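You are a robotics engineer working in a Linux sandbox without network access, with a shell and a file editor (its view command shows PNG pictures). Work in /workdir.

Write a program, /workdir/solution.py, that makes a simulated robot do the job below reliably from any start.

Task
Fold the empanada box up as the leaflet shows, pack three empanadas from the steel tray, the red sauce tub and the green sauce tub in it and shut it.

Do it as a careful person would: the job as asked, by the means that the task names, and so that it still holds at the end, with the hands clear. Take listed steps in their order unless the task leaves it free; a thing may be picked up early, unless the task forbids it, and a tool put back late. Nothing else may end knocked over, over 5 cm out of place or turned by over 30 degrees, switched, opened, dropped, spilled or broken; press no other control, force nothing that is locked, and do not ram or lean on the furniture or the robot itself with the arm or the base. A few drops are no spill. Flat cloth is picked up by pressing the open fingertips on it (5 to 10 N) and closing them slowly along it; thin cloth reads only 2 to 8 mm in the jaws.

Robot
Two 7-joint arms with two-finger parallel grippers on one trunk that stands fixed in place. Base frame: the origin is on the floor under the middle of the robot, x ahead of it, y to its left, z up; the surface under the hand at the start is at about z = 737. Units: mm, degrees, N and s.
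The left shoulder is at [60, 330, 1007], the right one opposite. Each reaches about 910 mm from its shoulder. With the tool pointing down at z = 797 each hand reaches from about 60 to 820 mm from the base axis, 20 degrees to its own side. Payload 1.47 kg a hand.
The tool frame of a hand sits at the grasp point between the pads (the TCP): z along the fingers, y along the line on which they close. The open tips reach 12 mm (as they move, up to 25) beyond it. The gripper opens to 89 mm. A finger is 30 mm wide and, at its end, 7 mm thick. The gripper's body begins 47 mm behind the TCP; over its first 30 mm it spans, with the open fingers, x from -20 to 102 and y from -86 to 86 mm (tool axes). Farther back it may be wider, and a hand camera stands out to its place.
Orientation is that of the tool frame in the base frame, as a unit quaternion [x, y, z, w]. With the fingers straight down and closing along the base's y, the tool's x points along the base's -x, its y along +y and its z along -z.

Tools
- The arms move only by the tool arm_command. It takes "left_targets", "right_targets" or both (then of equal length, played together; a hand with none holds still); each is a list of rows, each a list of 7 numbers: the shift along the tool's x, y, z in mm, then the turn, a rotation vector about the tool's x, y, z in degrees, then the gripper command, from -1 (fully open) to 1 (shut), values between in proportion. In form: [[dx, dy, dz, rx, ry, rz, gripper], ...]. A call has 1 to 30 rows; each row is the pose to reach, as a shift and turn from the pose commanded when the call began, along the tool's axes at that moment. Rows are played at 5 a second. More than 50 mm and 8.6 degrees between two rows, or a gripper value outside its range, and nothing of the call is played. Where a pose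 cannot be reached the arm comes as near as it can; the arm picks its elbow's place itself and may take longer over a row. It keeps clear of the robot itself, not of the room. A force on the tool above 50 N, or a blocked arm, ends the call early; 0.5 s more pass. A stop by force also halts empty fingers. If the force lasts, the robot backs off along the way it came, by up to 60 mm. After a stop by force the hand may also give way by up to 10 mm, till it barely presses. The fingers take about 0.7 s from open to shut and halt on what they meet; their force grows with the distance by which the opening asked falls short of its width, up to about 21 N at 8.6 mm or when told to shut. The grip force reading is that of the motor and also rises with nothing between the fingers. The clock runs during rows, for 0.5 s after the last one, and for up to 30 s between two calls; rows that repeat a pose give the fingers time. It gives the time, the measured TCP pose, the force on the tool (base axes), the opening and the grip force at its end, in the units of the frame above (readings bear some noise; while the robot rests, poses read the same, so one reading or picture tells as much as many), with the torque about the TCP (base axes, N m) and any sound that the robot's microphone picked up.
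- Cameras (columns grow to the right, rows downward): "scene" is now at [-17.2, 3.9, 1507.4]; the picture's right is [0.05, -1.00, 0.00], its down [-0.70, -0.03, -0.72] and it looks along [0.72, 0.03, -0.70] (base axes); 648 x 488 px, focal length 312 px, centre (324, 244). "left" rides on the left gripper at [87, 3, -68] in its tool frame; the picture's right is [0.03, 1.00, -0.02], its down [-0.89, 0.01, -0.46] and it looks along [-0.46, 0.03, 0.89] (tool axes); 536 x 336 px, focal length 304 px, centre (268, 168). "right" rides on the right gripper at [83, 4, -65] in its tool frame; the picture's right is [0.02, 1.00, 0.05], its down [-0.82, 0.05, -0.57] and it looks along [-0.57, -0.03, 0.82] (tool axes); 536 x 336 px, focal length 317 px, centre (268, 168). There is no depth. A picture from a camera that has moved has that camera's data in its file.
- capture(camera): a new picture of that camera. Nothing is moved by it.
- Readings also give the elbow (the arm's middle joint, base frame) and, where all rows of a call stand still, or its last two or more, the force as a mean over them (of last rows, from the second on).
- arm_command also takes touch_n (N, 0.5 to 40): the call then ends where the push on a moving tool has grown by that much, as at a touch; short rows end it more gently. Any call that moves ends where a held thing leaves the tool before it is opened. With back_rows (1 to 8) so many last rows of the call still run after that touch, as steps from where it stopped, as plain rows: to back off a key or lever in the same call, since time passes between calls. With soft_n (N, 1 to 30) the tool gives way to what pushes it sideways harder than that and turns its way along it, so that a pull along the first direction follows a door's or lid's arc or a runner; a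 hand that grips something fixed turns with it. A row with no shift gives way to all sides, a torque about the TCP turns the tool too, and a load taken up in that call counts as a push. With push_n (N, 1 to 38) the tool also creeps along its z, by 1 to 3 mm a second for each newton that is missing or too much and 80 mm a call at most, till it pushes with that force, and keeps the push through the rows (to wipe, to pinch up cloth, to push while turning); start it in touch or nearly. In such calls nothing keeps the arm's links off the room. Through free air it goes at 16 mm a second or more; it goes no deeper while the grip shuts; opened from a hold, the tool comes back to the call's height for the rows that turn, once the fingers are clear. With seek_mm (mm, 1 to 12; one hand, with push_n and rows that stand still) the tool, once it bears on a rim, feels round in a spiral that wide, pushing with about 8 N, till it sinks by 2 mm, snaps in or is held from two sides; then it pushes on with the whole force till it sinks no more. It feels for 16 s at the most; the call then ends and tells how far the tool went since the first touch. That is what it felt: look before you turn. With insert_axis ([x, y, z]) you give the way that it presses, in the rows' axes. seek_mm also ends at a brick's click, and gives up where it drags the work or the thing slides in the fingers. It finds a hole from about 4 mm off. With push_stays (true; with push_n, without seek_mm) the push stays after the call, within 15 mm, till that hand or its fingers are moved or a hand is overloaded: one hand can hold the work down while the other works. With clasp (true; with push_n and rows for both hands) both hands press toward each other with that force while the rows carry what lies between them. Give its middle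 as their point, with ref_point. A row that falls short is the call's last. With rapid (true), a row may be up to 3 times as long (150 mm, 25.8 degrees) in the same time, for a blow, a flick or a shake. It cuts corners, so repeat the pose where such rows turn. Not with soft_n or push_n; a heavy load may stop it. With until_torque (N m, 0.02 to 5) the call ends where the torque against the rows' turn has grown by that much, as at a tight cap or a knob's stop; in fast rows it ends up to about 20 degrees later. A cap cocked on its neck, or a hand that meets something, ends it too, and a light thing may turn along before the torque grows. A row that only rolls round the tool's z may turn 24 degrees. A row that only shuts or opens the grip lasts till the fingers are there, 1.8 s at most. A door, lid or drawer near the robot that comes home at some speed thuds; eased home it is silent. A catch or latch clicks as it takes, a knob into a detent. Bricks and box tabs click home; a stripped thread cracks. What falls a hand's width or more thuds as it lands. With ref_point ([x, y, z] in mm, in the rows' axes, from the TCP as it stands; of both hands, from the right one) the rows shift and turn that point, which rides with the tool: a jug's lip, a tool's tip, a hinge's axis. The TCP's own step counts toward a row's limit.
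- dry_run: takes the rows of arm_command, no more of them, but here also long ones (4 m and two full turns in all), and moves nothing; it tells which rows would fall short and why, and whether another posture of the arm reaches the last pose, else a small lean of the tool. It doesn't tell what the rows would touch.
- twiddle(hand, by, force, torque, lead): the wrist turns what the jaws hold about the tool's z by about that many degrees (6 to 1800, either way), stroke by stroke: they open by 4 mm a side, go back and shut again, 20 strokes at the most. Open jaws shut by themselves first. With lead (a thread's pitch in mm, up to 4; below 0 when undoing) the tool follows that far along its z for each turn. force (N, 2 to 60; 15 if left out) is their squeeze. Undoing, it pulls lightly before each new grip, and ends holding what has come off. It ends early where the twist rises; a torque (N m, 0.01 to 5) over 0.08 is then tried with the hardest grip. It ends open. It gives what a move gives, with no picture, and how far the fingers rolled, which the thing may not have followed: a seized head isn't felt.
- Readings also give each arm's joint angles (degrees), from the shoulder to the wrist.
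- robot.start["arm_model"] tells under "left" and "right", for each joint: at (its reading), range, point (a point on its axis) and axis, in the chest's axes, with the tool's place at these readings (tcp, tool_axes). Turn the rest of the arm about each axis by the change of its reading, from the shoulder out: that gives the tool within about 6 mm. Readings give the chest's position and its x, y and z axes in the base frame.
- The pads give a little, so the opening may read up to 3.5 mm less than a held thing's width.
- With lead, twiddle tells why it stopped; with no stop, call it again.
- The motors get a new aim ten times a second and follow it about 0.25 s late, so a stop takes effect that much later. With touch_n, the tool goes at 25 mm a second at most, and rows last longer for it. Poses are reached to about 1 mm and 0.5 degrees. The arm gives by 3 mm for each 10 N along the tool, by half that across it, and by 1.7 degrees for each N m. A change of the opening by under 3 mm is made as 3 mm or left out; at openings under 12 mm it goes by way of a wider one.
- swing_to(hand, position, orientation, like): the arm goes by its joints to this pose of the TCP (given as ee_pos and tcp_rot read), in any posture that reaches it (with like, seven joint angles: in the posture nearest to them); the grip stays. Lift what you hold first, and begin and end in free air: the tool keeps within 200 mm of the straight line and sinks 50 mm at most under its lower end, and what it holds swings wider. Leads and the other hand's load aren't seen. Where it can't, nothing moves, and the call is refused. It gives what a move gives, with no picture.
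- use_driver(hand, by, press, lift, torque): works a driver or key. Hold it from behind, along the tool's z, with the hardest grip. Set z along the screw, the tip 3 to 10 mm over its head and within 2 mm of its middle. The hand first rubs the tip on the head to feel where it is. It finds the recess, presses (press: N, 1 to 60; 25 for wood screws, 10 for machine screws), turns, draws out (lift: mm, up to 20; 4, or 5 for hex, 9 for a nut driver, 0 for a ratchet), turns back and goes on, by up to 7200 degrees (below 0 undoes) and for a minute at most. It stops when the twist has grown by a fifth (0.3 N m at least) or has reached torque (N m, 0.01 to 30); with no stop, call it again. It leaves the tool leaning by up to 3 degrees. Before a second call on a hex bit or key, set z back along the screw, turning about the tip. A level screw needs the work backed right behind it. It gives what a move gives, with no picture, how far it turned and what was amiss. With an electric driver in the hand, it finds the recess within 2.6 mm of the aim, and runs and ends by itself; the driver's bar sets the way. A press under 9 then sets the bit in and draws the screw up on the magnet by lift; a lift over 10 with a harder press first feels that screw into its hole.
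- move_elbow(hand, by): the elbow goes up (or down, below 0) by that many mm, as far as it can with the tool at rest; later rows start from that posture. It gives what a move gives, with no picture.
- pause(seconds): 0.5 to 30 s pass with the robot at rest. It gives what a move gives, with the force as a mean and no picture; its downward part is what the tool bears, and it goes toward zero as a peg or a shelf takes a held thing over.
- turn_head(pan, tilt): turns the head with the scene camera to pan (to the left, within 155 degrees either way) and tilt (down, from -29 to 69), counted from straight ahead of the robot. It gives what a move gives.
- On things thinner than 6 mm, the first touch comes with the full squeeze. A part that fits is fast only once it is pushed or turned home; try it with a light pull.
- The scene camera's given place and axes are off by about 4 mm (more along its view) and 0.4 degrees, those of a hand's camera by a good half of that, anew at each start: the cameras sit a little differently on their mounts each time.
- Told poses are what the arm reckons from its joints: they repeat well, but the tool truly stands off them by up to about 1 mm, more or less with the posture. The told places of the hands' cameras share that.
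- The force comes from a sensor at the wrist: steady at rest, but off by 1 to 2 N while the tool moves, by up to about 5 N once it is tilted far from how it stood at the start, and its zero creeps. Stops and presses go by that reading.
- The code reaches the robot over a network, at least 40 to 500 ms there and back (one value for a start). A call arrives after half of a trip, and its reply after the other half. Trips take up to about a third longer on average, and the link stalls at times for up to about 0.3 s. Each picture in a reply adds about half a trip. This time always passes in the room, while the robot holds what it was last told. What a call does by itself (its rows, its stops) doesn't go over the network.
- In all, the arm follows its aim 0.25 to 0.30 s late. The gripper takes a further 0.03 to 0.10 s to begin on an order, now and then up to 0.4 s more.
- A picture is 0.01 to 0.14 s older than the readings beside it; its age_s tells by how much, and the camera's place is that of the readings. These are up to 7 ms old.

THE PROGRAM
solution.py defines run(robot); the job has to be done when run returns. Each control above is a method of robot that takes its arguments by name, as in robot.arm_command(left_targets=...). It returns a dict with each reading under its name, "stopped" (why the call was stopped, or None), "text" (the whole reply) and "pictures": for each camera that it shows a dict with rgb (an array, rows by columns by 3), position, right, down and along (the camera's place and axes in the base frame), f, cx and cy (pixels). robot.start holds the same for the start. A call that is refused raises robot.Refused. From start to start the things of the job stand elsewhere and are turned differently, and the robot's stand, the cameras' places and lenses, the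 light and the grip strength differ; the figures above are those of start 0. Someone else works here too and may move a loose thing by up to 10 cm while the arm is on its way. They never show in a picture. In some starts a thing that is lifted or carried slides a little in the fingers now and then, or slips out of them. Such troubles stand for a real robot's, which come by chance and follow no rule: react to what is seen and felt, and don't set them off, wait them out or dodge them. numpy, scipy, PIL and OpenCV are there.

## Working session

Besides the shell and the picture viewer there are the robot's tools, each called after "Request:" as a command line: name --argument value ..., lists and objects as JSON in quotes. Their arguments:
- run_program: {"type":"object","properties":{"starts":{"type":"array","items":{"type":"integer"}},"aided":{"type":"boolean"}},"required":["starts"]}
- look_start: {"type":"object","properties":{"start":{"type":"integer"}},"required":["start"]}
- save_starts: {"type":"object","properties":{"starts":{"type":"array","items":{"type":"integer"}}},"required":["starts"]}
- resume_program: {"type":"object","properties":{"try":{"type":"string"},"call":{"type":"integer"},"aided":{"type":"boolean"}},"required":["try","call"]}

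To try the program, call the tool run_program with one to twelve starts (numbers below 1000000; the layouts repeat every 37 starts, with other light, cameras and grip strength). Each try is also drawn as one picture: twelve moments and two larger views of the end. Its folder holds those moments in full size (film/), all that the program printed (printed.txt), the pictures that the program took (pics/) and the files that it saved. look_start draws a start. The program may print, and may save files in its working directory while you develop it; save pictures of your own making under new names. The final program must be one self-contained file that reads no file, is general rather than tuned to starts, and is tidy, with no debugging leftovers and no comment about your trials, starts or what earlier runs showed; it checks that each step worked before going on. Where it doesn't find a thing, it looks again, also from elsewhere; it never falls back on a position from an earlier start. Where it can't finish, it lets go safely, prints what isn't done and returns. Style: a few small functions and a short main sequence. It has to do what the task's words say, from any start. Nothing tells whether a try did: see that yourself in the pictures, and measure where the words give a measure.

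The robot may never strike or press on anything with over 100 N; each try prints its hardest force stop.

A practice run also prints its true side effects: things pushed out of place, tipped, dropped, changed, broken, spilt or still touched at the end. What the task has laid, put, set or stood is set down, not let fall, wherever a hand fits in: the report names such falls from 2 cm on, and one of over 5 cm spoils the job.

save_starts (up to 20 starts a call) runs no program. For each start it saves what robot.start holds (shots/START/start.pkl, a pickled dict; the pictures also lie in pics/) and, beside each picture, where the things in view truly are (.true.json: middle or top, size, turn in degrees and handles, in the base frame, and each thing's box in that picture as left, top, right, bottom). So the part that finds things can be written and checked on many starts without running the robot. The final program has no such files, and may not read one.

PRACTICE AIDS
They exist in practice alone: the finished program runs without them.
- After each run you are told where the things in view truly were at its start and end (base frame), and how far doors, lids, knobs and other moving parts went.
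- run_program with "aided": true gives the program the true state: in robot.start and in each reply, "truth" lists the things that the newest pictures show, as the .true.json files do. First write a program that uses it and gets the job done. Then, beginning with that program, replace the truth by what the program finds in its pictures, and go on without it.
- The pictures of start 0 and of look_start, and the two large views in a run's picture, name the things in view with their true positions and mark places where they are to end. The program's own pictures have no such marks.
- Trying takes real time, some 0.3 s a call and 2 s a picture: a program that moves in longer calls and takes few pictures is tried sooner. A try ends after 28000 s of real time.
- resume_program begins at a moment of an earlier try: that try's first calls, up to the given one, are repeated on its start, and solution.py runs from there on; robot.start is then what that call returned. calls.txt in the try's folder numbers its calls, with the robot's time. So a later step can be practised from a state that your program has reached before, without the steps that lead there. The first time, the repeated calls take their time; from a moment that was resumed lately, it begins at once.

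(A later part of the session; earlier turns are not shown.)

```bash
cd /workdir && cat src/a_core.py src/b_sight.py
```

```text
"""Folds the empanada box, packs it and shuts it.

Box frame: origin on the table under the middle of the base, x toward the far side wall,
y toward the lid, z up. Units: mm, degrees, N.
"""
import re
from contextlib import contextmanager, suppress
from copy import deepcopy

import cv2
import numpy as np
from scipy.spatial.transform import Rotation

X, Y, Z = np.eye(3)
OPEN = 89.0          # widest gap of the jaws
HALF_FINGER = 15.0   # half the width of a finger
CARD = 2.2           # thickness of the card
SHOULDER = {'left': np.array([60., 330., 1007.]), 'right': np.array([60., -330., 1007.])}
SIDES = {-1: 'near', 1: 'far'}
TABLE = 737.0        # rough height of the table, until it has been touched
PLATFORM = 160.0     # how far the robot's own platform reaches ahead
TUB_HEIGHT = 30.0
FOOD = ('empanada', 'empanada', 'empanada', 'red tub', 'green tub')
TRAY_CORNERS = np.array([(-1, -1, 0), (1, -1, 0), (1, 1, 0), (-1, 1, 0)]) * (152., 94., 0.)
SET = 0.59           # share of a bend that a crease keeps
LINKED = {'front': {'top': 1, 'inner': 1}, 'back': {'lid': 0.9},   # creases that bend along with another
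          'near side': {'near front ear': -0.2, 'near back ear': -0.2}}
PLACE = dict(x=15, y=15, yaw=4)
SIZE = dict(W=15, D=15, H=4)


class Failed(Exception):
    """A step could not be done."""


# ---------------------------------------------------------------- geometry

def vec(*values):
    return np.array(values, float)


def unit(v):
    return v / np.linalg.norm(v)


def sind(angle):
    return np.sin(np.radians(angle))


def cosd(angle):
    return np.cos(np.radians(angle))


def wrap(angle):
    return (angle + 180) % 360 - 180


def heading(v):
    return np.degrees(np.arctan2(v[1], v[0]))


def rot(axis, angle):
    return cv2.Rodrigues(unit(axis) * np.radians(angle))[0]


def rotvec(R):
    return Rotation.from_matrix(R).as_rotvec(degrees=True)


def border(corners):
    """Closely spaced points along a polygon's sides."""
    return np.linspace(corners, np.roll(corners, 1, 0), 30).reshape(-1, 3)


def upright(camera, lean=0.0, toward=X):
    """Tool axes: fingers down, the camera on the given side, the wrist leant toward a direction."""
    camera = unit(camera)
    return rot(np.cross(Z, toward), lean) @ np.column_stack([camera, np.cross(camera, Z), -Z])


def yaw_and_tilt(R):
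    """Splits tool axes into the camera's heading and the turn that leans the tool from upright."""
    axis = np.cross(-Z, R[:, 2])
    size = np.linalg.norm(axis)
    tilt = axis / max(size, 1e-9) * np.arctan2(size, -R[2, 2])
    return heading(Rotation.from_rotvec(-tilt).apply(R[:, 0])), tilt


def tip(gap=0.0, x=0.0, y=0.0):
    """A point level with the fingertips, in the tool frame; the tips advance as the jaws shut."""
    return vec(x, y, np.sqrt(55 ** 2 - (gap / 2 - 9) ** 2) - 30.1)


class Frame:
    """An origin and axes in the robot's base frame."""

    def __init__(self, origin, yaw, pitch=0.0):
        self.origin, self.yaw, self.pitch = np.array(origin, float), yaw, pitch

    @property
    def axes(self):
        return rot(Z, self.yaw) @ rot(X, self.pitch)

    def pitched(self, angle, y):
        """This frame tipped about the line across it at y."""
        return Frame(self.world(y * Y - rot(X, angle) @ Y * y), self.yaw, self.pitch + angle)

    def world(self, p):
        return self.origin + np.asarray(p) @ self.axes.T

    def local(self, p):
        return (np.asarray(p) - self.origin) @ self.axes

    def pose(self, p, R, gap=0.0, point=None):
        """The waypoint that brings a point of the tool (by default, between the tips) to p."""
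        point = tip(gap) if point is None else point
        return self.world(p - R @ point), self.axes @ R, gap


def distance(a, b):
    return np.linalg.norm(a.origin[:2] - b.origin[:2])


# ---------------------------------------------------------------- arms

def ask(robot, control, **arguments):
    try:
        return getattr(robot, control)(**arguments)
    except robot.Refused as refusal:
        raise Failed(f'{control} was refused: {refusal}') from None


class Hand:
    """One arm, moved through waypoints (position, axes, gap) in the base frame."""

    def __init__(self, robot, side):
        self.robot, self.side, self.reply = robot, side, robot.start
        self.p, self.R = self.measured()
        self.gap, self.holds, self.pushed, self.clicks = min(self.opening(), OPEN), None, False, 0
        camera = robot.start['pictures'][side]
        self.lens = self.R.T @ (camera['position'] - self.p)
        self.squint = np.degrees(np.arccos(self.R[:, 2] @ camera['along']))

    def read(self, name):
        return np.array(self.reply[f'{self.side}_{name}'], float)

    def measured(self):
        return self.read('ee_pos'), Rotation.from_quat(self.read('tcp_rot')).as_matrix()

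    def opening(self):
        return float(self.read('finger_gap'))

    def steps(self, waypoints, step, turn):
        p0, R0, gap0 = self.p, self.R, self.gap
        for p, R, gap in waypoints:
            swing = rotvec(R0.T @ R)
            count = int(np.ceil(max(1e-6, np.linalg.norm(p - p0) / step, np.linalg.norm(swing) / turn)))
            for t in np.arange(1, count + 1) / count:
                yield (p0 + t * (p - p0), R0 @ Rotation.from_rotvec(t * swing, degrees=True).as_matrix(),
                       gap0 + t * (gap - gap0))
            p0, R0, gap0 = p, R, gap

    def rows(self, waypoints):
        return {f'{self.side}_targets': [
            [*(self.R.T @ (p - self.p)).tolist(), *rotvec(self.R.T @ R).tolist(),
             float(np.clip(1 - 2 * gap / OPEN, -1, 1))] for p, R, gap in waypoints]}

    def arrive(self, reply, waypoint, pushed):
        """Notes where a call has left the hand; returns why it is not at the waypoint, or None."""
        self.reply = reply
        self.clicks += (reply.get('heard') or '').count('click')
        self.p, self.R, self.gap = waypoint
        p, R = self.measured()
        why = reply['stopped']
        sprung, self.pushed = pushed or self.pushed, pushed
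        if not sprung and (np.linalg.norm(p - self.p) > 15 or np.linalg.norm(rotvec(R.T @ self.R)) > 6):
            why = why or 'it fell short'
        if why or sprung:
            self.p, self.R = p, R
        return why

    def move(self, *waypoints, step=40.0, turn=8.0, **options):
        """Plays the waypoints; with touch_n, tells whether a touch ended the move."""
        todo = list(self.steps(waypoints, step, turn))
        while todo:
            part = todo[:20]
            why = self.arrive(ask(self.robot, 'arm_command', **self.rows(part), **options), part[-1], 'push_n' in options)
            if not why:
                todo = todo[20:]
            elif 'left the tool' in why and not self.holds:
                row = re.search(r'row (\d+)', why)
                todo = todo[max(1, int(row[1]) - 1) if row else 19:]
            elif 'touch_n' in options and 'as much as was asked' in why:
                return True
            else:
                raise Failed(f'the {self.side} hand could not go on: {why}')
        return False

    def shift(self, by, gap=None, **options):
        return self.move((self.p + by, self.R, self.gap if gap is None else gap), **options)

    def dwell(self):
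        """Holds still while a bent crease sets."""
        self.reply = self.robot.pause(seconds=7)

    def pinch(self, panel, thickest=4.0):
        """Shuts the jaws on a panel and makes sure that it is between them."""
        self.shift(0, 0)
        if not 0.3 < self.opening() < thickest:
            raise Failed(f'the {self.side} hand did not get hold of the {panel}')
        self.holds = panel

    def release(self, by=30.0, back=70.0):
        """Opens the jaws and draws the fingers straight back."""
        self.holds = None
        self.shift(0, min(self.opening() + by, OPEN))
        self.shift(-back * self.R[:, 2], step=14)

    def stretch(self, p):
        return np.linalg.norm((p - SHOULDER[self.side])[:2])

    def wrist_roll(self, p, R):
        """How far the wrist is from the middle of its range at this pose."""
        return wrap(yaw_and_tilt(R)[0] - heading(p - 247 * R[:, 2] - SHOULDER[self.side]))

    def route(self, waypoint, height):
        """The way up to the height and over the waypoint, rolling in the direction that the wrist allows."""
        p, R, gap = waypoint
        ends = []
        for q, axes in ((self.p, self.R), (p, R)):
            (yaw, tilt), roll = yaw_and_tilt(axes), self.wrist_roll(q, axes)
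            ends.append(np.r_[q[:2], max(q[2], height), wrap(yaw - roll) + roll, tilt])
        route = [(e[:3], Rotation.from_rotvec(e[4:]).as_matrix() @ upright(rot(Z, e[3]) @ X), gap)
                 for e in np.linspace(*ends, 2 + int(abs(ends[1][3] - ends[0][3]) // 64))]
        return [(*route[0][:2], self.gap), *route[1:]]

    def travel(self, waypoint, height):
        self.move(*self.route(waypoint, height))
        self.p, self.R = self.measured()
        self.move(waypoint, step=30)

    def hover(self, point, distance, turn=0.0):
        """Brings the camera straight above a point, with the jaws open and out of its way."""
        side = rot(Z, heading(point - SHOULDER[self.side]) + turn) @ X
        R = upright(side, self.squint - 6, -side)
        p = point + distance * Z - R @ self.lens
        self.travel((p, R, OPEN), min(p[2], TABLE + 190))

    def park(self):
        """Goes aside, and there takes a posture in which all joints are far from their stops."""
        aside = 35 * np.sign(SHOULDER[self.side][1])
        p, R = SHOULDER[self.side] + rot(Z, aside) @ vec(400, 0, 110), upright(rot(Z, aside) @ X)
        with suppress(Failed):
            self.move(*self.route((p, R, OPEN), TABLE + (320 if self.side == 'left' else 190)))
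        with suppress(Failed):
            self.reply = ask(self.robot, 'swing_to', hand=self.side, like=[-100 - aside, 38, 130, 110, -27, 92, 30],
                             position=p.tolist(), orientation=Rotation.from_matrix(R).as_quat().tolist())
        self.p, self.R = self.measured()

    def touch_down(self, depth, force=3.0):
        """Sinks until it touches something."""
        if not self.shift(-depth * Z, step=2.5, touch_n=force):
            raise Failed(f'the {self.side} hand felt nothing under it')

    def press(self, force, slide=0):
        """Pushes straight down with this force, which stays on while the other hand works."""
        way = [(self.p + slide * t, self.R, self.gap) for t in np.arange(1, 9) / 8]
        self.move(*way, push_n=force, push_stays=True, insert_axis=(-self.R[2]).tolist())


class Rig:
    """The two hands and the three cameras, with what has been learned about the cameras."""

    def __init__(self, robot):
        self.robot = robot
        self.hands = self.left, self.right = Hand(robot, 'left'), Hand(robot, 'right')
        self.error = {name: np.zeros(6) for name in ('scene', 'left', 'right')}
        self.white = {}

    def view(self, name):
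        picture = self.robot.capture(camera=name)['pictures'][name]
        return View(picture, name, self.error[name], {hand.side: hand.reply for hand in self.hands})

    def slide(self, left_way, right_way, force):
        """Plays two lists of closely spaced waypoints side by side, both hands pressing down."""
        for k in range(0, len(left_way), 20):
            ways = left_way[k:k + 20], right_way[k:k + 20]
            reply = ask(self.robot, 'arm_command', **self.left.rows(ways[0]), **self.right.rows(ways[1]),
                        push_n=force, insert_axis=(-self.left.R[2]).tolist())
            if any([hand.arrive(reply, way[-1], True) for hand, way in zip(self.hands, ways)]):
                return

    @contextmanager
    def attempt(self):
        """Frees the hands if the step within goes wrong, so that it can be tried again."""
        try:
            yield
        except Failed as trouble:
            print(f'Trying again: {trouble}.')
            self.let_go()

    def let_go(self):
        """Frees and parks both hands; food that is still held is set down first."""
        for hand in (self.right, self.left):
            with suppress(Failed):
                if hand.holds in FOOD and hand.opening() > hand.gap + 0.8:
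                    hand.touch_down(hand.p[2] - TABLE, 2)
            with suppress(Failed):
                hand.release(10, 70 * (hand.p[2] < TABLE + 260))
        for hand in self.hands:
            hand.park()


# ---------------------------------------------------------------- pictures

class View:
    """A picture, its camera, and balls that cover the arms as they stood when it was taken."""

    def __init__(self, picture, name, error, readings):
        self.name, self.error, self.rgb = name, error, picture['rgb'].astype(np.float32)
        self.lab = cv2.GaussianBlur(cv2.cvtColor(self.rgb / 255, cv2.COLOR_RGB2Lab), (0, 0), 0.7)
        self.told = np.array(picture['position']), np.column_stack([picture[k] for k in ('right', 'down', 'along')])
        self.f, self.centre = picture['f'], vec(picture['cx'], picture['cy'])
        self.arms = np.vstack([arm_balls(readings[side], side, side != name) for side in SHOULDER])

    def camera(self):
        """Place and axes, corrected for the way the camera sits on its mount."""
        place, axes = self.told
        return place + axes @ self.error[:3], axes @ Rotation.from_rotvec(self.error[3:], degrees=True).as_matrix()

    def project(self, points):
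        place, axes = self.camera()
        seen = (points - place) @ axes
        return self.centre + self.f * seen[..., :2] / np.maximum(seen[..., 2:], 1)

    def locate(self, pixels, z):
        """The points at height z that these pixels show."""
        place, axes = self.camera()
        rays = np.insert((pixels - self.centre) / self.f, 2, 1, axis=-1) @ axes.T
        return place + rays * (z - place[2]) / rays[..., 2:]

    def shows(self, points):
        """Which points are in the picture and not behind an arm."""
        place = self.camera()[0]
        rays, balls = points - place, self.arms[:, :3] - place
        share = np.clip(rays @ balls.T / (rays ** 2).sum(1)[:, None], 0, 1)
        clear = np.linalg.norm(share[..., None] * rays[:, None] - balls, axis=2) > self.arms[:, 3]
        return clear.all(1) & (abs(self.project(points) - self.centre) < self.centre - 4).all(1)


def arm_balls(reply, side, whole):
    """Rows of centre and radius that cover the fingers of an arm, or all of it."""
    p, R = np.array(reply[side + '_ee_pos']), Rotation.from_quat(reply[side + '_tcp_rot']).as_matrix()
    gap, elbow = reply[side + '_finger_gap'], reply[side + '_elbow']
    links = [(np.r_[p + R @ (tip(gap, x, y * (gap / 2 + 4)) - 5 * Z), 11],
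              np.r_[p + R @ (tip(gap, x, y * (gap / 2 + 12)) - 55 * Z), 22]) for x in (-9, 9) for y in (-1, 1)]
    if whole:
        body, wrist = p - 90 * R[:, 2], p - 300 * R[:, 2]
        links += [(np.r_[body - 50 * R[:, 1], 48], np.r_[body + 50 * R[:, 1], 48]),
                  (np.r_[body, 30], np.r_[p + R @ vec(90, 0, -70), 35]), (np.r_[body, 55], np.r_[wrist, 70]),
                  (np.r_[wrist, 95], np.r_[elbow, 95]), (np.r_[elbow, 90], np.r_[SHOULDER[side], 90])]
    return np.vstack([np.linspace(*link, 7) for link in links])


def pick(image, pixels):
    """The picture's values at a grid of places."""
    return cv2.remap(image, (pixels - 0.5).astype(np.float32), None, cv2.INTER_LINEAR, borderMode=cv2.BORDER_REPLICATE)


# ---------------------------------------------------------------- the box as the cameras see it

class Box(Frame):
    """The box's frame, its width W, depth D and height H, and the angles of its creases."""

    def __init__(self, origin, yaw, scale=1.0):
        super().__init__(origin, yaw)
        self.W, self.D, self.H = scale * vec(212, 190, 54)
        self.angle = {name: 0.0 for name, *_ in self.cut()}

    def cut(self):
        """Each panel: its name, its parent, its crease on the parent (middle, turn), corners and free edges."""
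        w, d, e, H = self.W / 2, self.D / 2, self.D / 2 - CARD, self.H
        lid, low = self.D - 7, H - 6

        def plain(half, length, taper=0):
            return [(-half, 0), (half, 0), (half - taper, length), (taper - half, length)]

        def ear(way, length):
            return [(way * x, y) for x, y in ((1, 0), (H - 1, 0), (H - 1, length - 20), (H - 12, length), (1, length))]

        panels = [('front', 'base', (0, -d), 180, plain(w, H + 1.5), ()),
                  ('top', 'front', (0, H + 1.5), 0, plain(w - 2, 5), ()),
                  ('inner', 'top', (0, 5), 0, plain(w - 2, H - 1.4, 4), (1, 2, 3)),
                  ('back', 'base', (0, d), 0, plain(w, H), ()),
                  ('lid', 'back', (0, H), 0, plain(w - 4, lid), ()),
                  ('flap', 'lid', (0, lid), 0, plain(w - 8.5, low, 10), (1, 2, 3))]
        wing = ((4, 0), (lid - 3, 0), (lid - 22, low), (0.32 * lid, low), (0.17 * lid, 0.75 * low),
                (0.06 * lid, 0.38 * low))
        for s, name in SIDES.items():
            panels += [(f'{name} side', 'base', (s * w, 0), -90 * s, plain(e, H), (2,)),
                       (f'{name} front ear', f'{name} side', (s * e, 0), -90 * s, ear(-s, 0.57 * w), (1, 2, 3)),
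                       (f'{name} back ear', f'{name} side', (-s * e, 0), 90 * s, ear(s, min(H + 6, 60)), (1, 2, 3)),
                       (f'{name} wing', 'lid', (s * (w - 4), 0), -90 * s, [(-s * x, y) for x, y in wing], (1, 2, 3, 4))]
        return panels

    def panels(self):
        """Each panel's axes, origin, corners and free edges, in the base frame."""
        base = vec((-1, -1, 0), (1, -1, 0), (1, 1, 0), (-1, 1, 0)) * vec(self.W, self.D, 0) / 2
        placed = {'base': (self.axes, self.world(CARD / 2 * Z), self.world(base + CARD / 2 * Z), ())}
        for name, parent, at, turn, corners, free in self.cut():
            axes, origin = placed[parent][:2]
            axes, origin = axes @ rot(Z, turn) @ rot(X, self.angle[name]), origin + axes[:, :2] @ at
            placed[name] = axes, origin, origin + np.array(corners) @ axes[:, :2].T, free
        return placed

    def bend(self, name, angle):
        for crease, share in {name: 1.0, **LINKED.get(name, {})}.items():
            self.angle[crease] = share * angle

    def nudge(self, name, by):
        if name in self.angle:
            self.angle[name] += by
        elif name in ('x', 'y', 'z'):
            self.origin['xyz'.index(name)] += by
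        else:
            setattr(self, name, getattr(self, name) + by)


class Edges:
    """Marks along those creases and cut edges of the box that a picture shows."""

    def __init__(self, box, view):
        self.view, panels, eye = view, box.panels(), view.camera()[0]
        marks, first = [], 0
        for name, (axes, origin, corners, free) in panels.items():
            lift = axes[:, 2] * np.sign((eye - origin) @ axes[:, 2]) * CARD / 2
            flat = abs(box.angle.get(name, 0)) < 35
            hidden = name == 'base' or flat and name in ('top', 'inner')
            for k in free if hidden else (0, *free):
                j = (k + 1) % len(corners)
                count = max(1, int(np.linalg.norm(corners[j] - corners[k]) / 10))
                marks += [(first, first + k, first + j, (n + 0.5) / count, lift, k == 0 and flat) for n in range(count)]
            first += len(corners)
        self.crease, self.start, self.end, self.share, self.lift, self.groove = map(np.array, zip(*marks))
        points = self.points(panels)
        self.seen = view.shows(points) & self.distinct(panels)
        for axes, origin, corners, _ in panels.values():
            rays = points - eye
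            share = (origin - eye) @ axes[:, 2] / (rays @ axes[:, 2] + 1e-9)
            turns = np.cross(np.roll(corners, -1, 0) - corners, (eye + share[:, None] * rays)[:, None] - corners)
            inside = abs(np.sign(turns @ axes[:, 2]).sum(1)) == len(corners)
            self.seen &= ~(inside & (share > 0) & ((1 - share) * np.linalg.norm(rays, axis=1) > 3))

    def points(self, panels, ahead=0.0):
        start, end = np.vstack([panel[2] for panel in panels.values()])[[self.start, self.end]]
        return start + (self.share + ahead)[:, None] * (end - start) + self.lift

    def distinct(self, panels):
        """Leaves out the cut edges of a panel seen edge-on, which cannot be told from its crease."""
        corners = np.vstack([panel[2] for panel in panels.values()])
        start, end = self.view.project(corners[[self.crease, self.crease + 1]])
        at, line = self.view.project(self.points(panels)) - start, end - start
        share = np.clip((at * line).sum(1) / ((line ** 2).sum(1) + 1e-9), 0, 1)
        return (self.start == self.crease) | (np.linalg.norm(at - share[:, None] * line, axis=1) > 6)

    def search(self, panels, reach):
        """Looks for an edge up to reach mm from each mark: its pixel, the pixels per mm across it, and its worth."""
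        view, points = self.view, self.points(panels)
        at = view.project(points)
        along = view.project(self.points(panels, 0.01)) - at
        along /= np.linalg.norm(along, axis=1, keepdims=True) + 1e-9
        scale = view.f / np.linalg.norm(points - view.camera()[0], axis=1, keepdims=True)
        across, spread = along[:, ::-1] * (1, -1), np.linspace(-1, 1, 41)
        grid = at[:, None] + ((reach * scale + 1) * spread)[..., None] * across[:, None]

        def profile(aside):
            return np.mean([pick(view.lab, grid + (aside * across + k * scale * along)[:, None])
                            for k in (-4, -2, 0, 2, 4)], 0)

        step = np.linalg.norm((profile(1) - profile(-1)) * (1, 2, 2), axis=2)
        groove = (profile(1 + 3 * scale) + profile(-1 - 3 * scale) - 2 * profile(0))[..., 0]
        strength = np.where(self.groove[:, None], 2 * groove, step)
        peak = (strength >= np.roll(strength, 1, 1)) & (strength >= np.roll(strength, -1, 1)) & (abs(spread) < 1)
        clear = np.maximum(strength - 2, 0) * peak
        best = np.argmax(clear / (clear + 6) * np.exp(-spread ** 2), 1)
        rows = np.arange(len(at))
        return grid[rows, best], across / (0.5 + scale), np.minimum(clear[rows, best] / 4, 1) * self.seen


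def fit(box, views, leeway, reaches=(12, 8, 5, 3, 2, 2), mounts=()):
    """Moves the model onto the edges in the pictures; returns the share of marks that found one.

    leeway names the box's values that may change, with their doubt; mounts lists camera errors to solve for too.
    """
    doubt = np.r_[list(leeway.values()), [3, 3, 3, 0.3, 0.3, 0.3] * len(mounts)]
    total = np.zeros(len(doubt))

    def change(by):
        for name, amount in zip(leeway, by * doubt):
            box.nudge(name, amount)
        for error, amount in zip(mounts, (by * doubt)[len(leeway):].reshape(-1, 6)):
            error += amount

    for reach in reaches:
        edges = [Edges(box, view) for view in views]
        found, across, worth = map(np.concatenate, zip(*[e.search(box.panels(), reach) for e in edges]))

        def misfit(by):
            change(by)
            panels = box.panels()
            at = np.vstack([e.view.project(e.points(panels)) for e in edges])
            change(-by)
            return ((at - found) * across).sum(1)

        step = np.zeros(len(doubt))
        miss = misfit(step)
        slopes = np.column_stack([(misfit(by) - miss) / 0.01 for by in 0.01 * np.eye(len(doubt))])
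        for tolerance in np.linspace(1, 0.25, 6) * reach:
            weighted = slopes.T * 0.3 * worth / (1 + ((miss + slopes @ step) / tolerance) ** 2)
            step = -np.linalg.solve(weighted @ slopes + np.eye(len(doubt)), weighted @ miss + total)
        change(step)
        total += step
    return (worth * (abs(miss) < 1.5)).sum() / max(1, sum(e.seen.sum() for e in edges))


def swing(box, views, name):
    """Sets a crease to the angle at which the pictures show most of the box's edges."""
    def score(angle):
        box.bend(name, angle)
        return sum((e.search(box.panels(), 3)[2] - 0.6 * e.seen).sum() for e in [Edges(box, view) for view in views])

    box.bend(name, max(np.arange(-40., 121, 4), key=score))
```

```bash
cd /workdir && cat src/c_find.py
```

```text
# ---------------------------------------------------------------- finding things by their colour

class Map:
    """A picture redrawn from straight above: columns along the base's x, rows along its y."""

    def __init__(self, view, middle, reach, step, white=1.0):
        self.corner, self.step = middle - vec(reach, reach, 0), step
        cells = np.stack(np.meshgrid(*[np.arange(2 * reach // step)] * 2), -1)
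        self.points = self.world(cells)
        pixels = view.project(self.points)
        self.valid = (abs(pixels - view.centre) < view.centre - 1).all(-1)
        red, green, blue = cv2.split((pick(cv2.GaussianBlur(view.rgb, (0, 0), 0.7), pixels) + 8) / white)
        self.light = green * self.valid
        self.yellow, self.red = np.log((red + green) / 2 / blue) * self.valid, np.log(red / green) * self.valid

    def world(self, cells):
        return self.corner + np.insert(np.asarray(cells, float), 2, 0, axis=-1) * self.step

    def cover(self, polygons):
        mask = np.zeros(self.light.shape, np.uint8)
        for corners in polygons:
            cv2.fillPoly(mask, [np.round((corners - self.corner)[:, :2] / self.step).astype(np.int32)], 1)
        return mask

    def match(self, evidence, polygons, near, shift=650, turn=90):
        """The frame, near a given one, in which the polygons and not their surroundings cover most evidence."""
        size = int(np.linalg.norm(np.vstack(polygons), axis=1).max() / self.step) + 6
        allowed = np.linalg.norm(self.points - near.origin, axis=2) < shift
        tries = []
        for yaw in near.yaw + np.arange(-turn, turn, 3):
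            inside = np.zeros((2 * size + 1,) * 2, np.float32)
            for corners in polygons:
                cv2.fillPoly(inside, [np.round(corners @ rot(Z, yaw)[:2].T / self.step + size).astype(np.int32)], 1)
            around = grow(inside, 20 // self.step) - inside
            score = cv2.filter2D(evidence, -1, inside / inside.sum() - around / around.sum())
            _, best, _, cell = cv2.minMaxLoc(score * allowed)
            tries.append((best, yaw, cell))
        best, yaw, cell = max(tries)
        return Frame(self.world(cell), yaw) if best > 0.35 else None


def grow(mask, radius):
    return cv2.dilate(mask, cv2.getStructuringElement(cv2.MORPH_ELLIPSE, (2 * radius + 1,) * 2))


def outline(box):
    return [panel[2] for panel in box.panels().values()]


def find_card(view, box, *leeway):
    """Roughly where the box, shaped as it is now, shows grey on the yellow wood; or None."""
    plan = Map(view, vec(500, 250, box.origin[2]), 650, 5)
    usual = np.median(plan.light[100:-100, 100:-100])
    bright = plan.light > 0.7 * usual
    grey, wood = np.percentile(plan.yellow[70:-70, 70:-70][bright[70:-70, 70:-70]], (15, 80))
    evidence = np.clip(2 * (wood - plan.yellow) / (wood - grey) - 0.5, 0, 1) * bright
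    shape = [box.local(view.locate(view.project(panel), box.origin[2])) for panel in outline(box)]
    return plan.match(evidence, shape, box, *leeway)


def find_blank(view):
    """The flat blank, or None."""
    frame = find_card(view, Box((500, 250, TABLE), 0))
    if frame:
        boxes = [Box(frame.origin, frame.yaw, scale) for scale in (0.94, 1, 1.06)]
        scores = [fit(box, [view], dict(PLACE, **SIZE), (30, 25, 20, 15, 10, 6, 4)) for box in boxes]
        return boxes[np.argmax(scores)] if max(scores) > 0.6 else None


def card_colour(view, box):
    """What white looks like to a camera; taken in the shade, where the picture is not burnt out."""
    plan = Map(view, box.origin, 100, 4)
    points = plan.points.reshape(-1, 3)
    colours = pick(view.rgb, view.project(points[view.shows(points)])[None])[0]
    return np.median(colours[colours.sum(1) <= np.percentile(colours.sum(1), 15)], 0) + 8


def find_table_edge(view, box):
    """A frame on the near edge of the table top, with x pointing onto the table."""
    x, y = np.meshgrid(np.arange(150, 520), np.arange(-250, 500, 6))
    tries = []
    for yaw in np.arange(-25, 25, 0.2):
        points = np.stack([x - y * sind(yaw), y * cosd(yaw), np.full(x.shape, box.origin[2])], -1)
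        light = pick(view.lab[..., 0], view.project(points))
        rise = np.sqrt(np.maximum(light[:, 6:] - light[:, :-6] - 2, 0))
        score = (rise * light[:, 6:] ** 2).mean(0) * (x[0, 3:-3] > PLATFORM + 15)
        tries.append((score.max(), x[0, 3 + score.argmax()], yaw))
    _, x, yaw = max(tries)
    return Frame((x, 0, box.origin[2]), yaw)


def find_tray(view, box, table, white):
    """The tray's frame, with x along it: the patch on the table that is neither wood nor box."""
    plan = Map(view, table.world(vec(230, -100, 8)), 480, 3, white)
    depth = table.local(plan.points)[..., 0]
    clear = (depth > 0) & (depth < 520) & (plan.cover(outline(box)) == 0)
    wood = np.percentile(plan.yellow[clear & plan.valid], 70)
    other = np.clip(3 * abs(plan.yellow / wood - 1) - 1, 0, 1) * clear
    return plan.match(other, [TRAY_CORNERS * 0.92], table)


class Item(Frame):
    """An empanada, with y toward its crimped rim, or a tub; the origin is under its middle."""

    def __init__(self, kind, origin, yaw, length, width):
        super().__init__(origin, yaw)
        self.kind, self.length, self.width = kind, length, width

    def rim(self):
        turn = np.arange(0, 360, 10)
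        x, y = cosd(turn), sind(turn)
        if self.kind == 'empanada':
            y = np.where(y > 0, 1.8, 0.2) * y - 0.8
        return self.world(np.column_stack([x * self.length / 2, y * self.width / 2, 0 * x]))


def is_among(item, others):
    return any(distance(item, other) < 25 for other in others)


def blobs(plan, mask, core):
    """Outlines of the mask's patches, parted where they touch; core is their least half width."""
    seeds = cv2.distanceTransform(mask.astype(np.uint8), cv2.DIST_L2, 5) * plan.step > core
    labels = cv2.distanceTransformWithLabels((~seeds).astype(np.uint8), cv2.DIST_L2, 5)[1]
    for label in np.unique(labels[seeds]):
        patch = (mask & (labels == label)).astype(np.uint8)
        yield max(cv2.findContours(patch, cv2.RETR_EXTERNAL, cv2.CHAIN_APPROX_NONE)[0], key=len)[:, 0]


def half_moons(plan, mask):
    for cells in blobs(plan, mask, 15):
        m = cv2.moments(cells)
        frame = Frame(plan.world((m['m10'] / m['m00'], m['m01'] / m['m00'])) - 8 * Z,
                      heading((m['mu20'] - m['mu02'], 2 * m['mu11'])) / 2)
        rim = frame.local(plan.world(cells) - 8 * Z)
        (length, width, _), middle = np.ptp(rim, axis=0), (rim.min(0) + rim.max(0)) / 2
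        flipped = rim[abs(rim[:, 0] - middle[0]) > 0.43 * length, 1].mean() > 0
        if 75 < length < 130 and 40 < width < 75 and m['m00'] > 0.65 * length * width:
            origin = frame.world(middle + (1.3 if flipped else -1.3) * Y)
            yield Item('empanada', origin, frame.yaw + 180 * flipped, length, width - 1.3)


def find_empanadas(view, floor, white):
    """Half moons that are more golden than the wood; how golden depends on the light."""
    plan, found = Map(view, floor + 8 * Z, 330, 1, white), []
    golden = (plan.yellow + plan.red) * (plan.red > 0) * (plan.red < 0.7)
    wood = np.percentile(golden[plan.valid], 75)
    for level in (0.42, 0.55, 0.32, 0.7, 0.22):
        found += [item for item in half_moons(plan, golden > level)
                  if not is_among(item, found) and np.median(golden[plan.cover([item.rim()]) > 0]) > wood + 0.18]
    return found


def find_tubs(view, floor, white):
    """Tubs show from above as a disc of colour in a white ring."""
    plan = Map(view, floor + TUB_HEIGHT * Z, 330, 1, white)
    for kind, mask in (('red tub', plan.red > 0.5), ('green tub', (plan.red < -0.12) & (plan.yellow > 0.2))):
        for cells in blobs(plan, mask, 10):
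            cell, radius = cv2.minEnclosingCircle(cells)
            ring = (cell + 1.22 * (cells - cell))[None]
            pale = (abs(pick(plan.red, ring)) < 0.2) & (pick(plan.light, ring) > 0.4)
            if radius < 22 and cv2.contourArea(cells) > 2.3 * radius ** 2 and pale.mean() > 0.7:
                size = (2 * radius + 1) / 0.68
                yield Item(kind, plan.world(cell) - TUB_HEIGHT * Z, 0, size, size)


# ---------------------------------------------------------------- looking

def look_for_blank(rig):
    """The blank and the head camera's picture of it."""
    for hand in rig.hands:
        hand.park()
    for pan, tilt in ((14, 52), (30, 48), (-5, 56)):
        rig.robot.turn_head(pan=pan, tilt=tilt)
        view = rig.view('scene')
        box = find_blank(view)
        if box:
            return box, view
    raise Failed('the blank was not found')


def measure_blank(rig):
    """Measures the blank from several sides, which also shows how the cameras sit on their mounts."""
    for _ in range(3):
        box, scene = look_for_blank(rig)
        views = [scene]
        for hand, spots in ((rig.right, ((-60, 340, 0), (-100, 230, -50), (-100, 230, 50))),
                            (rig.left, ((130, 360, 0), (60, 300, -70), (0, 260, 70)))):
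            for y, distance, turn in spots:
                with suppress(Failed):
                    hand.hover(box.world(y * Y), distance, turn)
                views.append(rig.view(hand.side))
            rig.right.park()
        corner = tip(0, -HALF_FINGER)
        rig.left.travel(box.pose(vec(0, box.D, 30), upright(-Y, 20, Y), 0, corner), TABLE + 120)
        rig.left.touch_down(55)
        box.origin = scene.locate(scene.project(box.origin), (rig.left.p + rig.left.R @ corner)[2] - CARD)
        fit(box, [scene], dict(PLACE, **SIZE))
        if fit(box, views, dict(PLACE, **SIZE), mounts=list(rig.error.values())) > 0.85:
            rig.white = {view.name: card_colour(view, box) for view in (scene, views[1], views[4])}
            return box, scene
        for error in rig.error.values():
            error[:] = 0
    raise Failed('the pictures of the blank did not agree')


def look_for_tray(rig, view, box, table):
    for pan in (-15, -30, 0, None):
        tray = find_tray(view, box, table, rig.white['scene'])
        if tray:
            return tray
        if pan is not None:
            pan_before, tilt = rig.robot.pause(seconds=0.5)['head pan, tilt']
            rig.robot.turn_head(pan=pan, tilt=tilt)
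            view = rig.view('scene')
            rig.robot.turn_head(pan=pan_before, tilt=tilt)
    raise Failed('the tray was not found')


def refit(box, views, creases):
    """Fits the box's place and angles to the pictures; the named creases may stand at any angle."""
    def leeway():
        return dict(PLACE, **{name: 6 if name in creases else 3 for name, angle in box.angle.items()
                              if angle and name not in LINKED['front']})

    fit(box, views, PLACE, (25, 18, 12, 8, 5))
    for name in creases:
        swing(box, views, name)
        fit(box, views, leeway(), (8, 5, 3))
    return fit(box, views, leeway())


def survey(rig, hand, box, y=0.0, distance=310, creases=()):
    """Looks at the box from above its point at y; if it has moved, clears the view and searches for it."""
    expected = deepcopy(box)
    for turn in (0, 0, 40):
        with suppress(Failed):
            hand.hover(box.world(vec(20, y, 0)), distance, turn)
        if refit(box, [rig.view(hand.side), rig.view('scene')], creases) > 0.62:
            return
        rig.let_go()
        frame = find_card(rig.view('scene'), expected, 150, 45) or expected
        box.origin, box.yaw, box.angle = frame.origin.copy(), frame.yaw, dict(expected.angle)
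    raise Failed('the box was not found again')
```

```bash
cd /workdir && cat src/d_fold.py
```

```text
# ---------------------------------------------------------------- moving and holding the box

def drag_flat(rig, box, table, *goals):
    """Slides the flat blank through the goal frames under one fingertip of each hand."""
    def ease(hand, spot):
        """The finger has to stay over the table and within reach."""
        points = [frame.world(spot) for frame in (box, *goals)]
        return min(min(table.local(p)[0] - 30, 720 - hand.stretch(p), 40) for p in points) - abs(spot[0]) / 10

    for hand, y, away in ((rig.left, box.D + box.H, Y), (rig.right, -box.D / 2 - box.H / 2, -Y)):
        spot = max((vec(x, y, 12) for x in range(-75, 76, 15)), key=lambda spot: ease(hand, spot))
        hand.travel(box.pose(spot, upright(-away, 20, away), 0, tip(0, -HALF_FINGER)), box.origin[2] + 90)
        hand.touch_down(20)
    places = [np.r_[box.origin, box.yaw]] * 4
    for goal in goals:
        way = np.r_[goal.origin, goal.yaw] - places[-1]
        count = 2 + int(max(np.linalg.norm(way[:3]) / 6, abs(way[3]) / 1.2))
        places += list(places[-1] + np.linspace(0, way, count)[1:])
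    rig.slide(*[[Frame(place[:3], place[3]).pose(box.local(hand.p), box.axes.T @ hand.R, 0, 0 * Z) for place in places]
                for hand in rig.hands], 7)
    box.origin, box.yaw = goals[-1].origin.copy(), goals[-1].yaw
    for hand in rig.hands:
        hand.shift(8 * Z, step=4)


def clear_of_tray(table, tray, box, ahead):
    """How far along the table's edge the box must stay, if it reaches this far ahead of its middle."""
    rim = table.local(border(tray.world(TRAY_CORNERS)))
    return rim[rim[:, 0] < box.W + 2 * box.H + 20, 1].max(initial=-300) + ahead + 20


def bring_to_edge(rig, box, table, tray):
    """Lays the blank along the table's edge, so that a finger can get under its near side."""
    def spare_reach(y):
        """The left wrist must keep off its shoulder, the right one near enough to its own."""
        left, right = table.world([(box.H - 20, y + 220, 210), (box.H - 20 + box.W / 2, y - box.D / 2, 285)])
        return min(np.linalg.norm(left - SHOULDER['left']) - 280, 705 - np.linalg.norm(right - SHOULDER['right']))

    along = max(clear_of_tray(table, tray, box, box.D / 2 + 2 * box.H + 7), max(range(120, 400, 10), key=spare_reach))
    room = table.world(vec(0, along - 60, 0))[0] - PLATFORM
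    overhang = np.clip(room - 30, 14, 22)
    goal = Frame(table.world(vec(box.W / 2 + box.H - overhang, along, 0)), table.yaw)
    for _ in range(5):
        x, y, _ = table.local(box.origin)
        hook = -table.local(box.world(vec(-box.W / 2 - box.H, 30 - box.D / 2, 0)))[0]
        if abs(hook - overhang) < 6 and abs(box.yaw - table.yaw) < 3.5 and -15 < y - along < 30:
            return
        by_way_of = (Frame(table.world(vec(x, along, 0)), box.yaw) if y < along - 15
                     else Frame(goal.world((y - along) * Y), goal.yaw))
        with rig.attempt():
            drag_flat(rig, box, table, by_way_of, goal)
        survey(rig, rig.right, box, -40)
    raise Failed("the blank did not come to the table's edge")


def pin(hand, box):
    """Holds the blank down by its base with the shut fingers."""
    hand.travel(box.pose(vec(10, box.D / 2 - 40, 12), upright(X, 15, Y)), box.origin[2] + 100)
    hand.touch_down(20)
    hand.press(30)
    for _ in range(4):
        force = hand.read('wrist_force')
        if np.linalg.norm(force[:2]) < 4 and force[2] > 22:
            break
        hand.press(30, 0.55 * force * vec(1, 1, 0))


def side_hold(box, side, end=1):
    """Where and how a hand grips a side wall from the back (end 1) or from the front (end -1)."""
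    return vec(side * box.W / 2, 30 * end, box.H - 27), upright(-end * Y, 45, end * Y)


def front_hold(box):
    """Where and how the right hand grips the rolled front wall."""
    return vec(0, 2.5 - box.D / 2, box.H - 22), upright(X)


def hold(hand, box, wall, grip, thickest=4):
    if hand.holds != wall:
        if hand.holds:
            hand.release()
        hand.travel(box.pose(*grip, 46, tip()), box.origin[2] + 115)
        hand.pinch(wall, thickest)


def hold_side(hand, box, side):
    hold(hand, box, f'{SIDES[side]} side', side_hold(box, side, 1 if hand.side == 'left' else -1))


def hold_front(right, box):
    hold(right, box, 'front wall', front_hold(box), 8.5)


def tip_back(left, box, side, start, end):
    """Tips the blank, held by a side wall, about the lid's crease."""
    hold_side(left, box, side)
    left.move(*[box.pitched(-angle, box.D / 2 + box.H).pose(*side_hold(box, side))
                for angle in np.linspace(start, end, 11)])


def best_place(rig, box, table, tray, wrists):
    """The place on the table, near to the right arm, where the left wrist reaches these points of the box frame."""
    def merit(frame):
        points = frame.world([(0, box.D / 2 + 130, 290), *wrists])
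        left = np.linalg.norm(points - SHOULDER['left'], axis=1)
        right = np.linalg.norm(frame.world((0, -box.D / 2 - 240, 200)) - SHOULDER['right'])
        spare = min(*(left - 290), *(655 - left), *(points[:, 0] - 170), right - 280,
                    700 - rig.right.stretch(frame.world(-box.D / 2 * Y)), 25)
        return spare - (rig.right.stretch(frame.origin) + abs(frame.yaw - table.yaw)) / 10

    nearest = max(clear_of_tray(table, tray, box, box.D / 2 + 25), table.local(vec(450, 70, 0))[1])
    return max((Frame(table.world(vec(x + (box.W + box.D * abs(sind(turn))) / 2, nearest + y, 0)), table.yaw + turn)
                for x in (14, 34, 54, 74) for y in range(0, 300, 15) for turn in range(-12, 19, 6)), key=merit)


def carry(rig, box, table, tray, *wrists):
    """Takes the box by its front wall to the best place for the next steps."""
    goal = best_place(rig, box, table, tray, wrists)
    for _ in range(4):
        if distance(box, goal) < 8 and abs(box.yaw - goal.yaw) < 3:
            return
        with rig.attempt():
            hold_front(rig.right, box)
            rig.right.move(*[frame.pitched(angle, -box.D / 2).pose(*front_hold(box))
                             for frame, angle in ((box, 8), (goal, 8), (goal, 0))], step=8, turn=2)
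            box.origin, box.yaw = goal.origin.copy(), goal.yaw
        survey(rig, rig.left, box, 200, 460)
    raise Failed('the box could not be moved within reach')


# ---------------------------------------------------------------- the leaflet's steps

def fold_near_side(rig, box, overbend):
    """The left hand pins the base; one pad of the right hand lifts the overhanging side and lays it over."""
    right, R, gap = rig.right, rot(X, 20) @ upright(Y, 18, -X), 70
    rig.left.park()
    pin(rig.left, box)
    survey(rig, right, box, -90)

    def pad(angle, off=0):
        along, inward = rot(Y, angle) @ -X, rot(Y, angle) @ Z
        p = along * (box.H - 3) + 12 * (R[:, 2] if R[:, 2] @ inward < 0 else -along)
        return box.pose(vec(-box.W / 2, 30 - box.D / 2, 0) + p + off, R, gap, tip(gap, 0, -gap / 2))

    start = max(box.angle['near side'] - 30, 0)
    right.travel(pad(start, vec(-10, 0, 25)), box.origin[2] + 120)
    right.shift(-25 * Z, step=8)
    right.move(pad(start), step=3)
    right.move(*[pad(angle) for angle in np.r_[start:40:3, np.linspace(max(start, 40), overbend, 15)]])
    right.dwell()
    right.move(*[pad(angle) for angle in np.linspace(overbend, 55, 12)])
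    right.shift(80 * Z)
    rig.left.shift(30 * Z, step=10)


def roll_panel(hand, frame, crease, axis, spot, R, start, overbend):
    """Pinches a panel at a spot, rolls it about its crease, waits for the crease to set and lets go."""
    def holding(angle, gap=0.0):
        return frame.pose(crease + rot(axis, angle) @ spot, rot(axis, angle) @ R, gap, tip())

    hand.move(holding(start, hand.gap), step=15)
    hand.pinch('panel')
    hand.move(*[holding(angle) for angle in np.linspace(start, overbend, 30)])
    hand.dwell()
    hand.move(*[holding(angle) for angle in np.linspace(overbend, 0.62 * overbend, 12)])
    hand.release()


def approach(hand, frame, crease, axis, spot, R, start, height, gap=56):
    """Brings the open jaws in line with a panel, just short of it."""
    turn = rot(axis, start)
    hand.travel(frame.pose(crease + turn @ (spot - 60 * R[:, 2]), turn @ R, gap), height)


def fold_far_side(rig, box, overbend):
    """With the blank tipped up, the right hand takes the far side by its front ear and rolls it over."""
    hinge = (box.pitched(-21, box.D / 2 + box.H), vec(box.W / 2, 0, 1), -Y,
             vec(box.H - 16, -box.D / 2 - 25, 0), upright(X, 90, -Y), box.angle['far side'])
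    approach(rig.right, *hinge, box.origin[2] + 190)
    tip_back(rig.left, box, -1, 0, 21)
    roll_panel(rig.right, *hinge, overbend + 4)
    tip_back(rig.left, box, -1, 21, 0)


def fold_ear(rig, box, overbend, side, end):
    """One finger sweeps the ear inward while the other backs the side wall."""
    if end < 0:
        hold_side(rig.left, box, side)
    else:
        hold_front(rig.right, box)
    hand, corner = rig.right if end < 0 else rig.left, vec(side * box.W / 2, end * (box.D / 2 - CARD), 28)

    def finger(angle, wide=0):
        inward = 44 * sind(angle) + 1 - wide
        gap = max(inward + 2, 13)
        return box.pose(corner + vec(-side * inward, end * 44 * cosd(angle), 0), upright(-end * Y, 35, end * Y), gap,
                        tip(gap, HALF_FINGER, side * end * gap / 2))

    hand.travel(finger(-45, 35), box.origin[2] + 130)
    hand.move(*[finger(angle) for angle in np.linspace(45, overbend, 14)], step=9)
    hand.dwell()
    hand.move(*[finger(angle) for angle in np.linspace(overbend, 60, 8)])
    hand.shift(70 * Z, step=20)


def raise_front(rig, box):
    """Gets the back of a finger under the front wall, stands it up and tips its inner part over the ears."""
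    right, H, r = rig.right, box.H, 2 * box.H - 12

    def pusher(y, z, lean=25, gap=H - 6):
        return box.pose(vec(0, y - box.D / 2, z), upright(X, lean, -Y), gap, tip(gap, 0, -gap / 2 - 7))

    right.travel(pusher(-2 * H - 15, 56, 45, 0), box.origin[2] + 160)
    tip_back(rig.left, box, 1, 0, 15)
    right.move(pusher(-2 * H + 24, 56, 45, 0), step=10)
    tip_back(rig.left, box, 1, 15, 0)
    way = [pusher(-r * cosd(a), r * sind(a), np.interp(a, (50, 90), (45, 25)), np.interp(a, (50, 90), (0, H - 6)))
           for a in range(42, 91, 6)]
    right.move(*way, *[pusher(3 + (H - 9) * cosd(a), H + 2 + (H - 18) * sind(a)) for a in range(90, -1, -15)], step=8)


def roll_front(rig, box, _):
    """Rolls the front wall over the ears and pinches its foot home."""
    right, H = rig.right, box.H

    def closer(angle, off=0):
        """One pad backs the front wall, the other draws the inner wall in."""
        r, lean = H - np.interp(angle, (0, 60), (15, 10)), np.interp(angle, (0, 60), (25, 0))
        gap = (5 + r * cosd(angle)) / cosd(lean)
        return box.pose(vec(0, 4 + r * cosd(angle) - box.D / 2, H + 3 - r * sind(angle)) + off,
                        upright(X, lean, -Y), gap, tip(gap, 0, -gap / 2))

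    def foot(gap, lean=0):
        return box.pose(vec(0, -1 - box.D / 2, 7), upright(X, lean, -Y), gap, tip(gap, 0, max(gap, 7) / 2))

    if box.angle['front'] < 30:
        raise_front(rig, box)
    else:
        hold_side(rig.left, box, 1)
        right.travel(closer(0, vec(0, -50, 20)), box.origin[2] + 150)
    right.move(*[closer(angle) for angle in range(10, 61, 10)], foot(24), foot(14), step=8)
    for lean in (5, 7, 9, 9):
        right.move(foot(0), foot(0), foot(0), foot(0, lean), foot(0), turn=2)
        right.dwell()
        if right.opening() < 7.5:
            break
    right.pinch('front wall', 8.5)
    right.release()


def seat_tabs(rig, box):
    """Presses on the rolled wall until both tabs have clicked into their slots."""
    right = rig.right
    for x, force in ((0, 10), (-50, 18), (50, 18), (0, 30)):
        right.travel(box.pose(vec(x, 3.5 - box.D / 2, box.H + 16), upright(X, 15, -X)), box.origin[2] + 110)
        right.touch_down(22)
        right.press(force)
        right.shift(40 * Z, step=10)
        if right.clicks + rig.left.clicks >= 2:
            box.angle.update({name: 90.0 for name, angle in box.angle.items() if angle > 45})
            return rig.left.release()
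    raise Failed('the tabs did not click home')


def on_lid(box, angle, far):
    """A point of the lid's middle line, with the back wall upright and the lid bent by the angle."""
    return vec(0, box.D / 2 + 1, box.H + 3) + rot(X, angle) @ Z * far


def span(box, front, back):
    """The waypoint that puts the two fingertips on two points of the box's middle plane."""
    line = back - front
    return box.pose((front + back) / 2, upright(X, heading(line[1:]), -Y), np.linalg.norm(line))


def straddle(box, angle, off=0.0):
    """One finger on the back wall, the other on the lid."""
    low = np.interp(angle, (36, 90), (14, 24))
    far = np.sqrt(80 ** 2 - (low * sind(angle)) ** 2) - low * cosd(angle)
    return span(box, on_lid(box, angle, far) + off * Y, on_lid(box, 0, -low) + off * Y)


def behind(box, angle, far):
    """The backs of the shut fingers on an arc round the back wall's crease."""
    return box.pose(box.D / 2 * Y + rot(X, angle) @ Y * far, upright(X, 45, Y), 0, tip(0, 0, 7))


def stand_back_up(left, box, length):
    """Lifts the lid from behind and pushes the back wall upright."""
    left.move(*[behind(box, angle, length - np.interp(angle, (45, 80), (18, 50))) for angle in range(19, 85, 5)],
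              straddle(box, 28, 45), straddle(box, 28), step=11)


def lean_away(right, box):
    """Opens the hold on the front wall and leans out of the lid's way; the outer finger keeps the box from sliding."""
    right.holds = None
    right.move(*[box.pose(vec(0, -1 - box.D / 2, box.H - 22), upright(X, lean, -Y), gap, tip(gap, 0, gap / 2))
                 for lean, gap in ((0, 7), (0, 16), (15, 24), (30, 28), (44, 28))], step=3, turn=4)


def raise_back(rig, box, _):
    """Tips the box to get a finger under the lid, then creases back wall and lid; an uncreased lid sinks back."""
    (left, right), length = rig.hands, box.D + 2 * box.H - 13
    tipped = [box.pitched(angle, -box.D / 2).pose(*front_hold(box)) for angle in np.linspace(0, 25, 11)]
    bend = [straddle(box, angle) for angle in range(30, 67, 3)]
    left.park()
    left.travel(behind(box, 17, length + 40), box.origin[2] + 150)
    hold_front(right, box)
    right.move(*tipped)
    left.move(behind(box, 19, length - 18), step=10)
    right.move(*tipped[::-1])
    stand_back_up(left, box, length)
    lean_away(right, box)
    left.move(*bend)
    left.dwell()
    left.move(*bend[::-1], straddle(box, 30, 130), step=7)


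def lid_frame(box):
    """Origin on the lid's crease, y along the lid, z out of its inner face."""
    return Frame(box.panels()['lid'][1], box.yaw, box.angle['back'] + box.angle['lid'])


def fold_wing(rig, box, overbend, side):
    """Takes a wing by its front end and rolls it over onto the lid."""
    hinge = (lid_frame(box), vec(side * (box.W / 2 - 4), box.D - 47, 0), -side * Y, side * (box.H - 10) * X,
             rot(Z, 7 * side) @ upright(X, 90, Y), box.angle[f'{SIDES[side]} wing'])
    hold_front(rig.right, box)
    rig.left.park()
    approach(rig.left, *hinge, box.origin[2] + 340)
    roll_panel(rig.left, *hinge, overbend + 5)


def fold_flap(rig, box, overbend):
    """Takes the flap by its edge and folds it in; it must stay springy, to hold the lid shut."""
    hinge = lid_frame(box), vec(25, box.D - 7, 0), X, (box.H - 30) * Y, upright(X, 90, Y), box.angle['flap']
    hold_side(rig.right, box, -1)
    rig.left.park()
    approach(rig.left, *hinge, box.origin[2] + 340, 76)
    roll_panel(rig.left, *hinge, overbend + 3)


def fold(rig, box, name, aim, action, *args):
    """Bends a crease past its aim, so that it springs back to it, and looks whether it has."""
    overbend = aim / SET
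    for slack in (6, 8, 10, 15):
        with rig.attempt():
            action(rig, box, overbend, *args)
            box.bend(name, aim)
        if name in ('back', 'flap') or 'wing' in name:
            survey(rig, rig.left, box, 200, 460, dict.fromkeys(('back', 'lid', name, 'flap')))
        elif 'back' in name:
            survey(rig, rig.left, box, 60, 340, [name])
        else:
            survey(rig, rig.right, box, -70, 310, [name])
        if box.angle[name] > aim - slack:
            return
        if box.angle[name] > 0.8 * aim:
            overbend = min(overbend * aim / box.angle[name], 160)
    raise Failed(f'the {name} did not stay folded')


def fold_walls(rig, box):
    fold(rig, box, 'near side', 90, fold_near_side)
    fold(rig, box, 'far side', 85, fold_far_side)
    for side in (-1, 1):
        fold(rig, box, f'{SIDES[side]} front ear', 87, fold_ear, side, -1)
    fold(rig, box, 'front', 88, roll_front)
    seat_tabs(rig, box)


def fold_lid(rig, box, table, tray):
    behind_ears = [(side * (box.W / 2 + 65), box.D / 2 + 190, 250) for side in SIDES]
    carry(rig, box, table, tray, *behind_ears, (0, 1.5 * box.D + 2 * box.H + 190, 300))
    for side in (-1, 1):
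        fold(rig, box, f'{SIDES[side]} back ear', 90, fold_ear, side, 1)
    fold(rig, box, 'back', 38, raise_back)
    over_wings = lid_frame(box).world([(side * box.W / 2, 470, 0) for side in SIDES])
    carry(rig, box, table, tray, *box.local(over_wings))
    for side in (1, -1):
        fold(rig, box, f'{SIDES[side]} wing', 90, fold_wing, side)
    fold(rig, box, 'flap', 55, fold_flap)
    carry(rig, box, table, tray, (0, 1.5 * box.D + box.H + 200, 300))
    rig.let_go()
```

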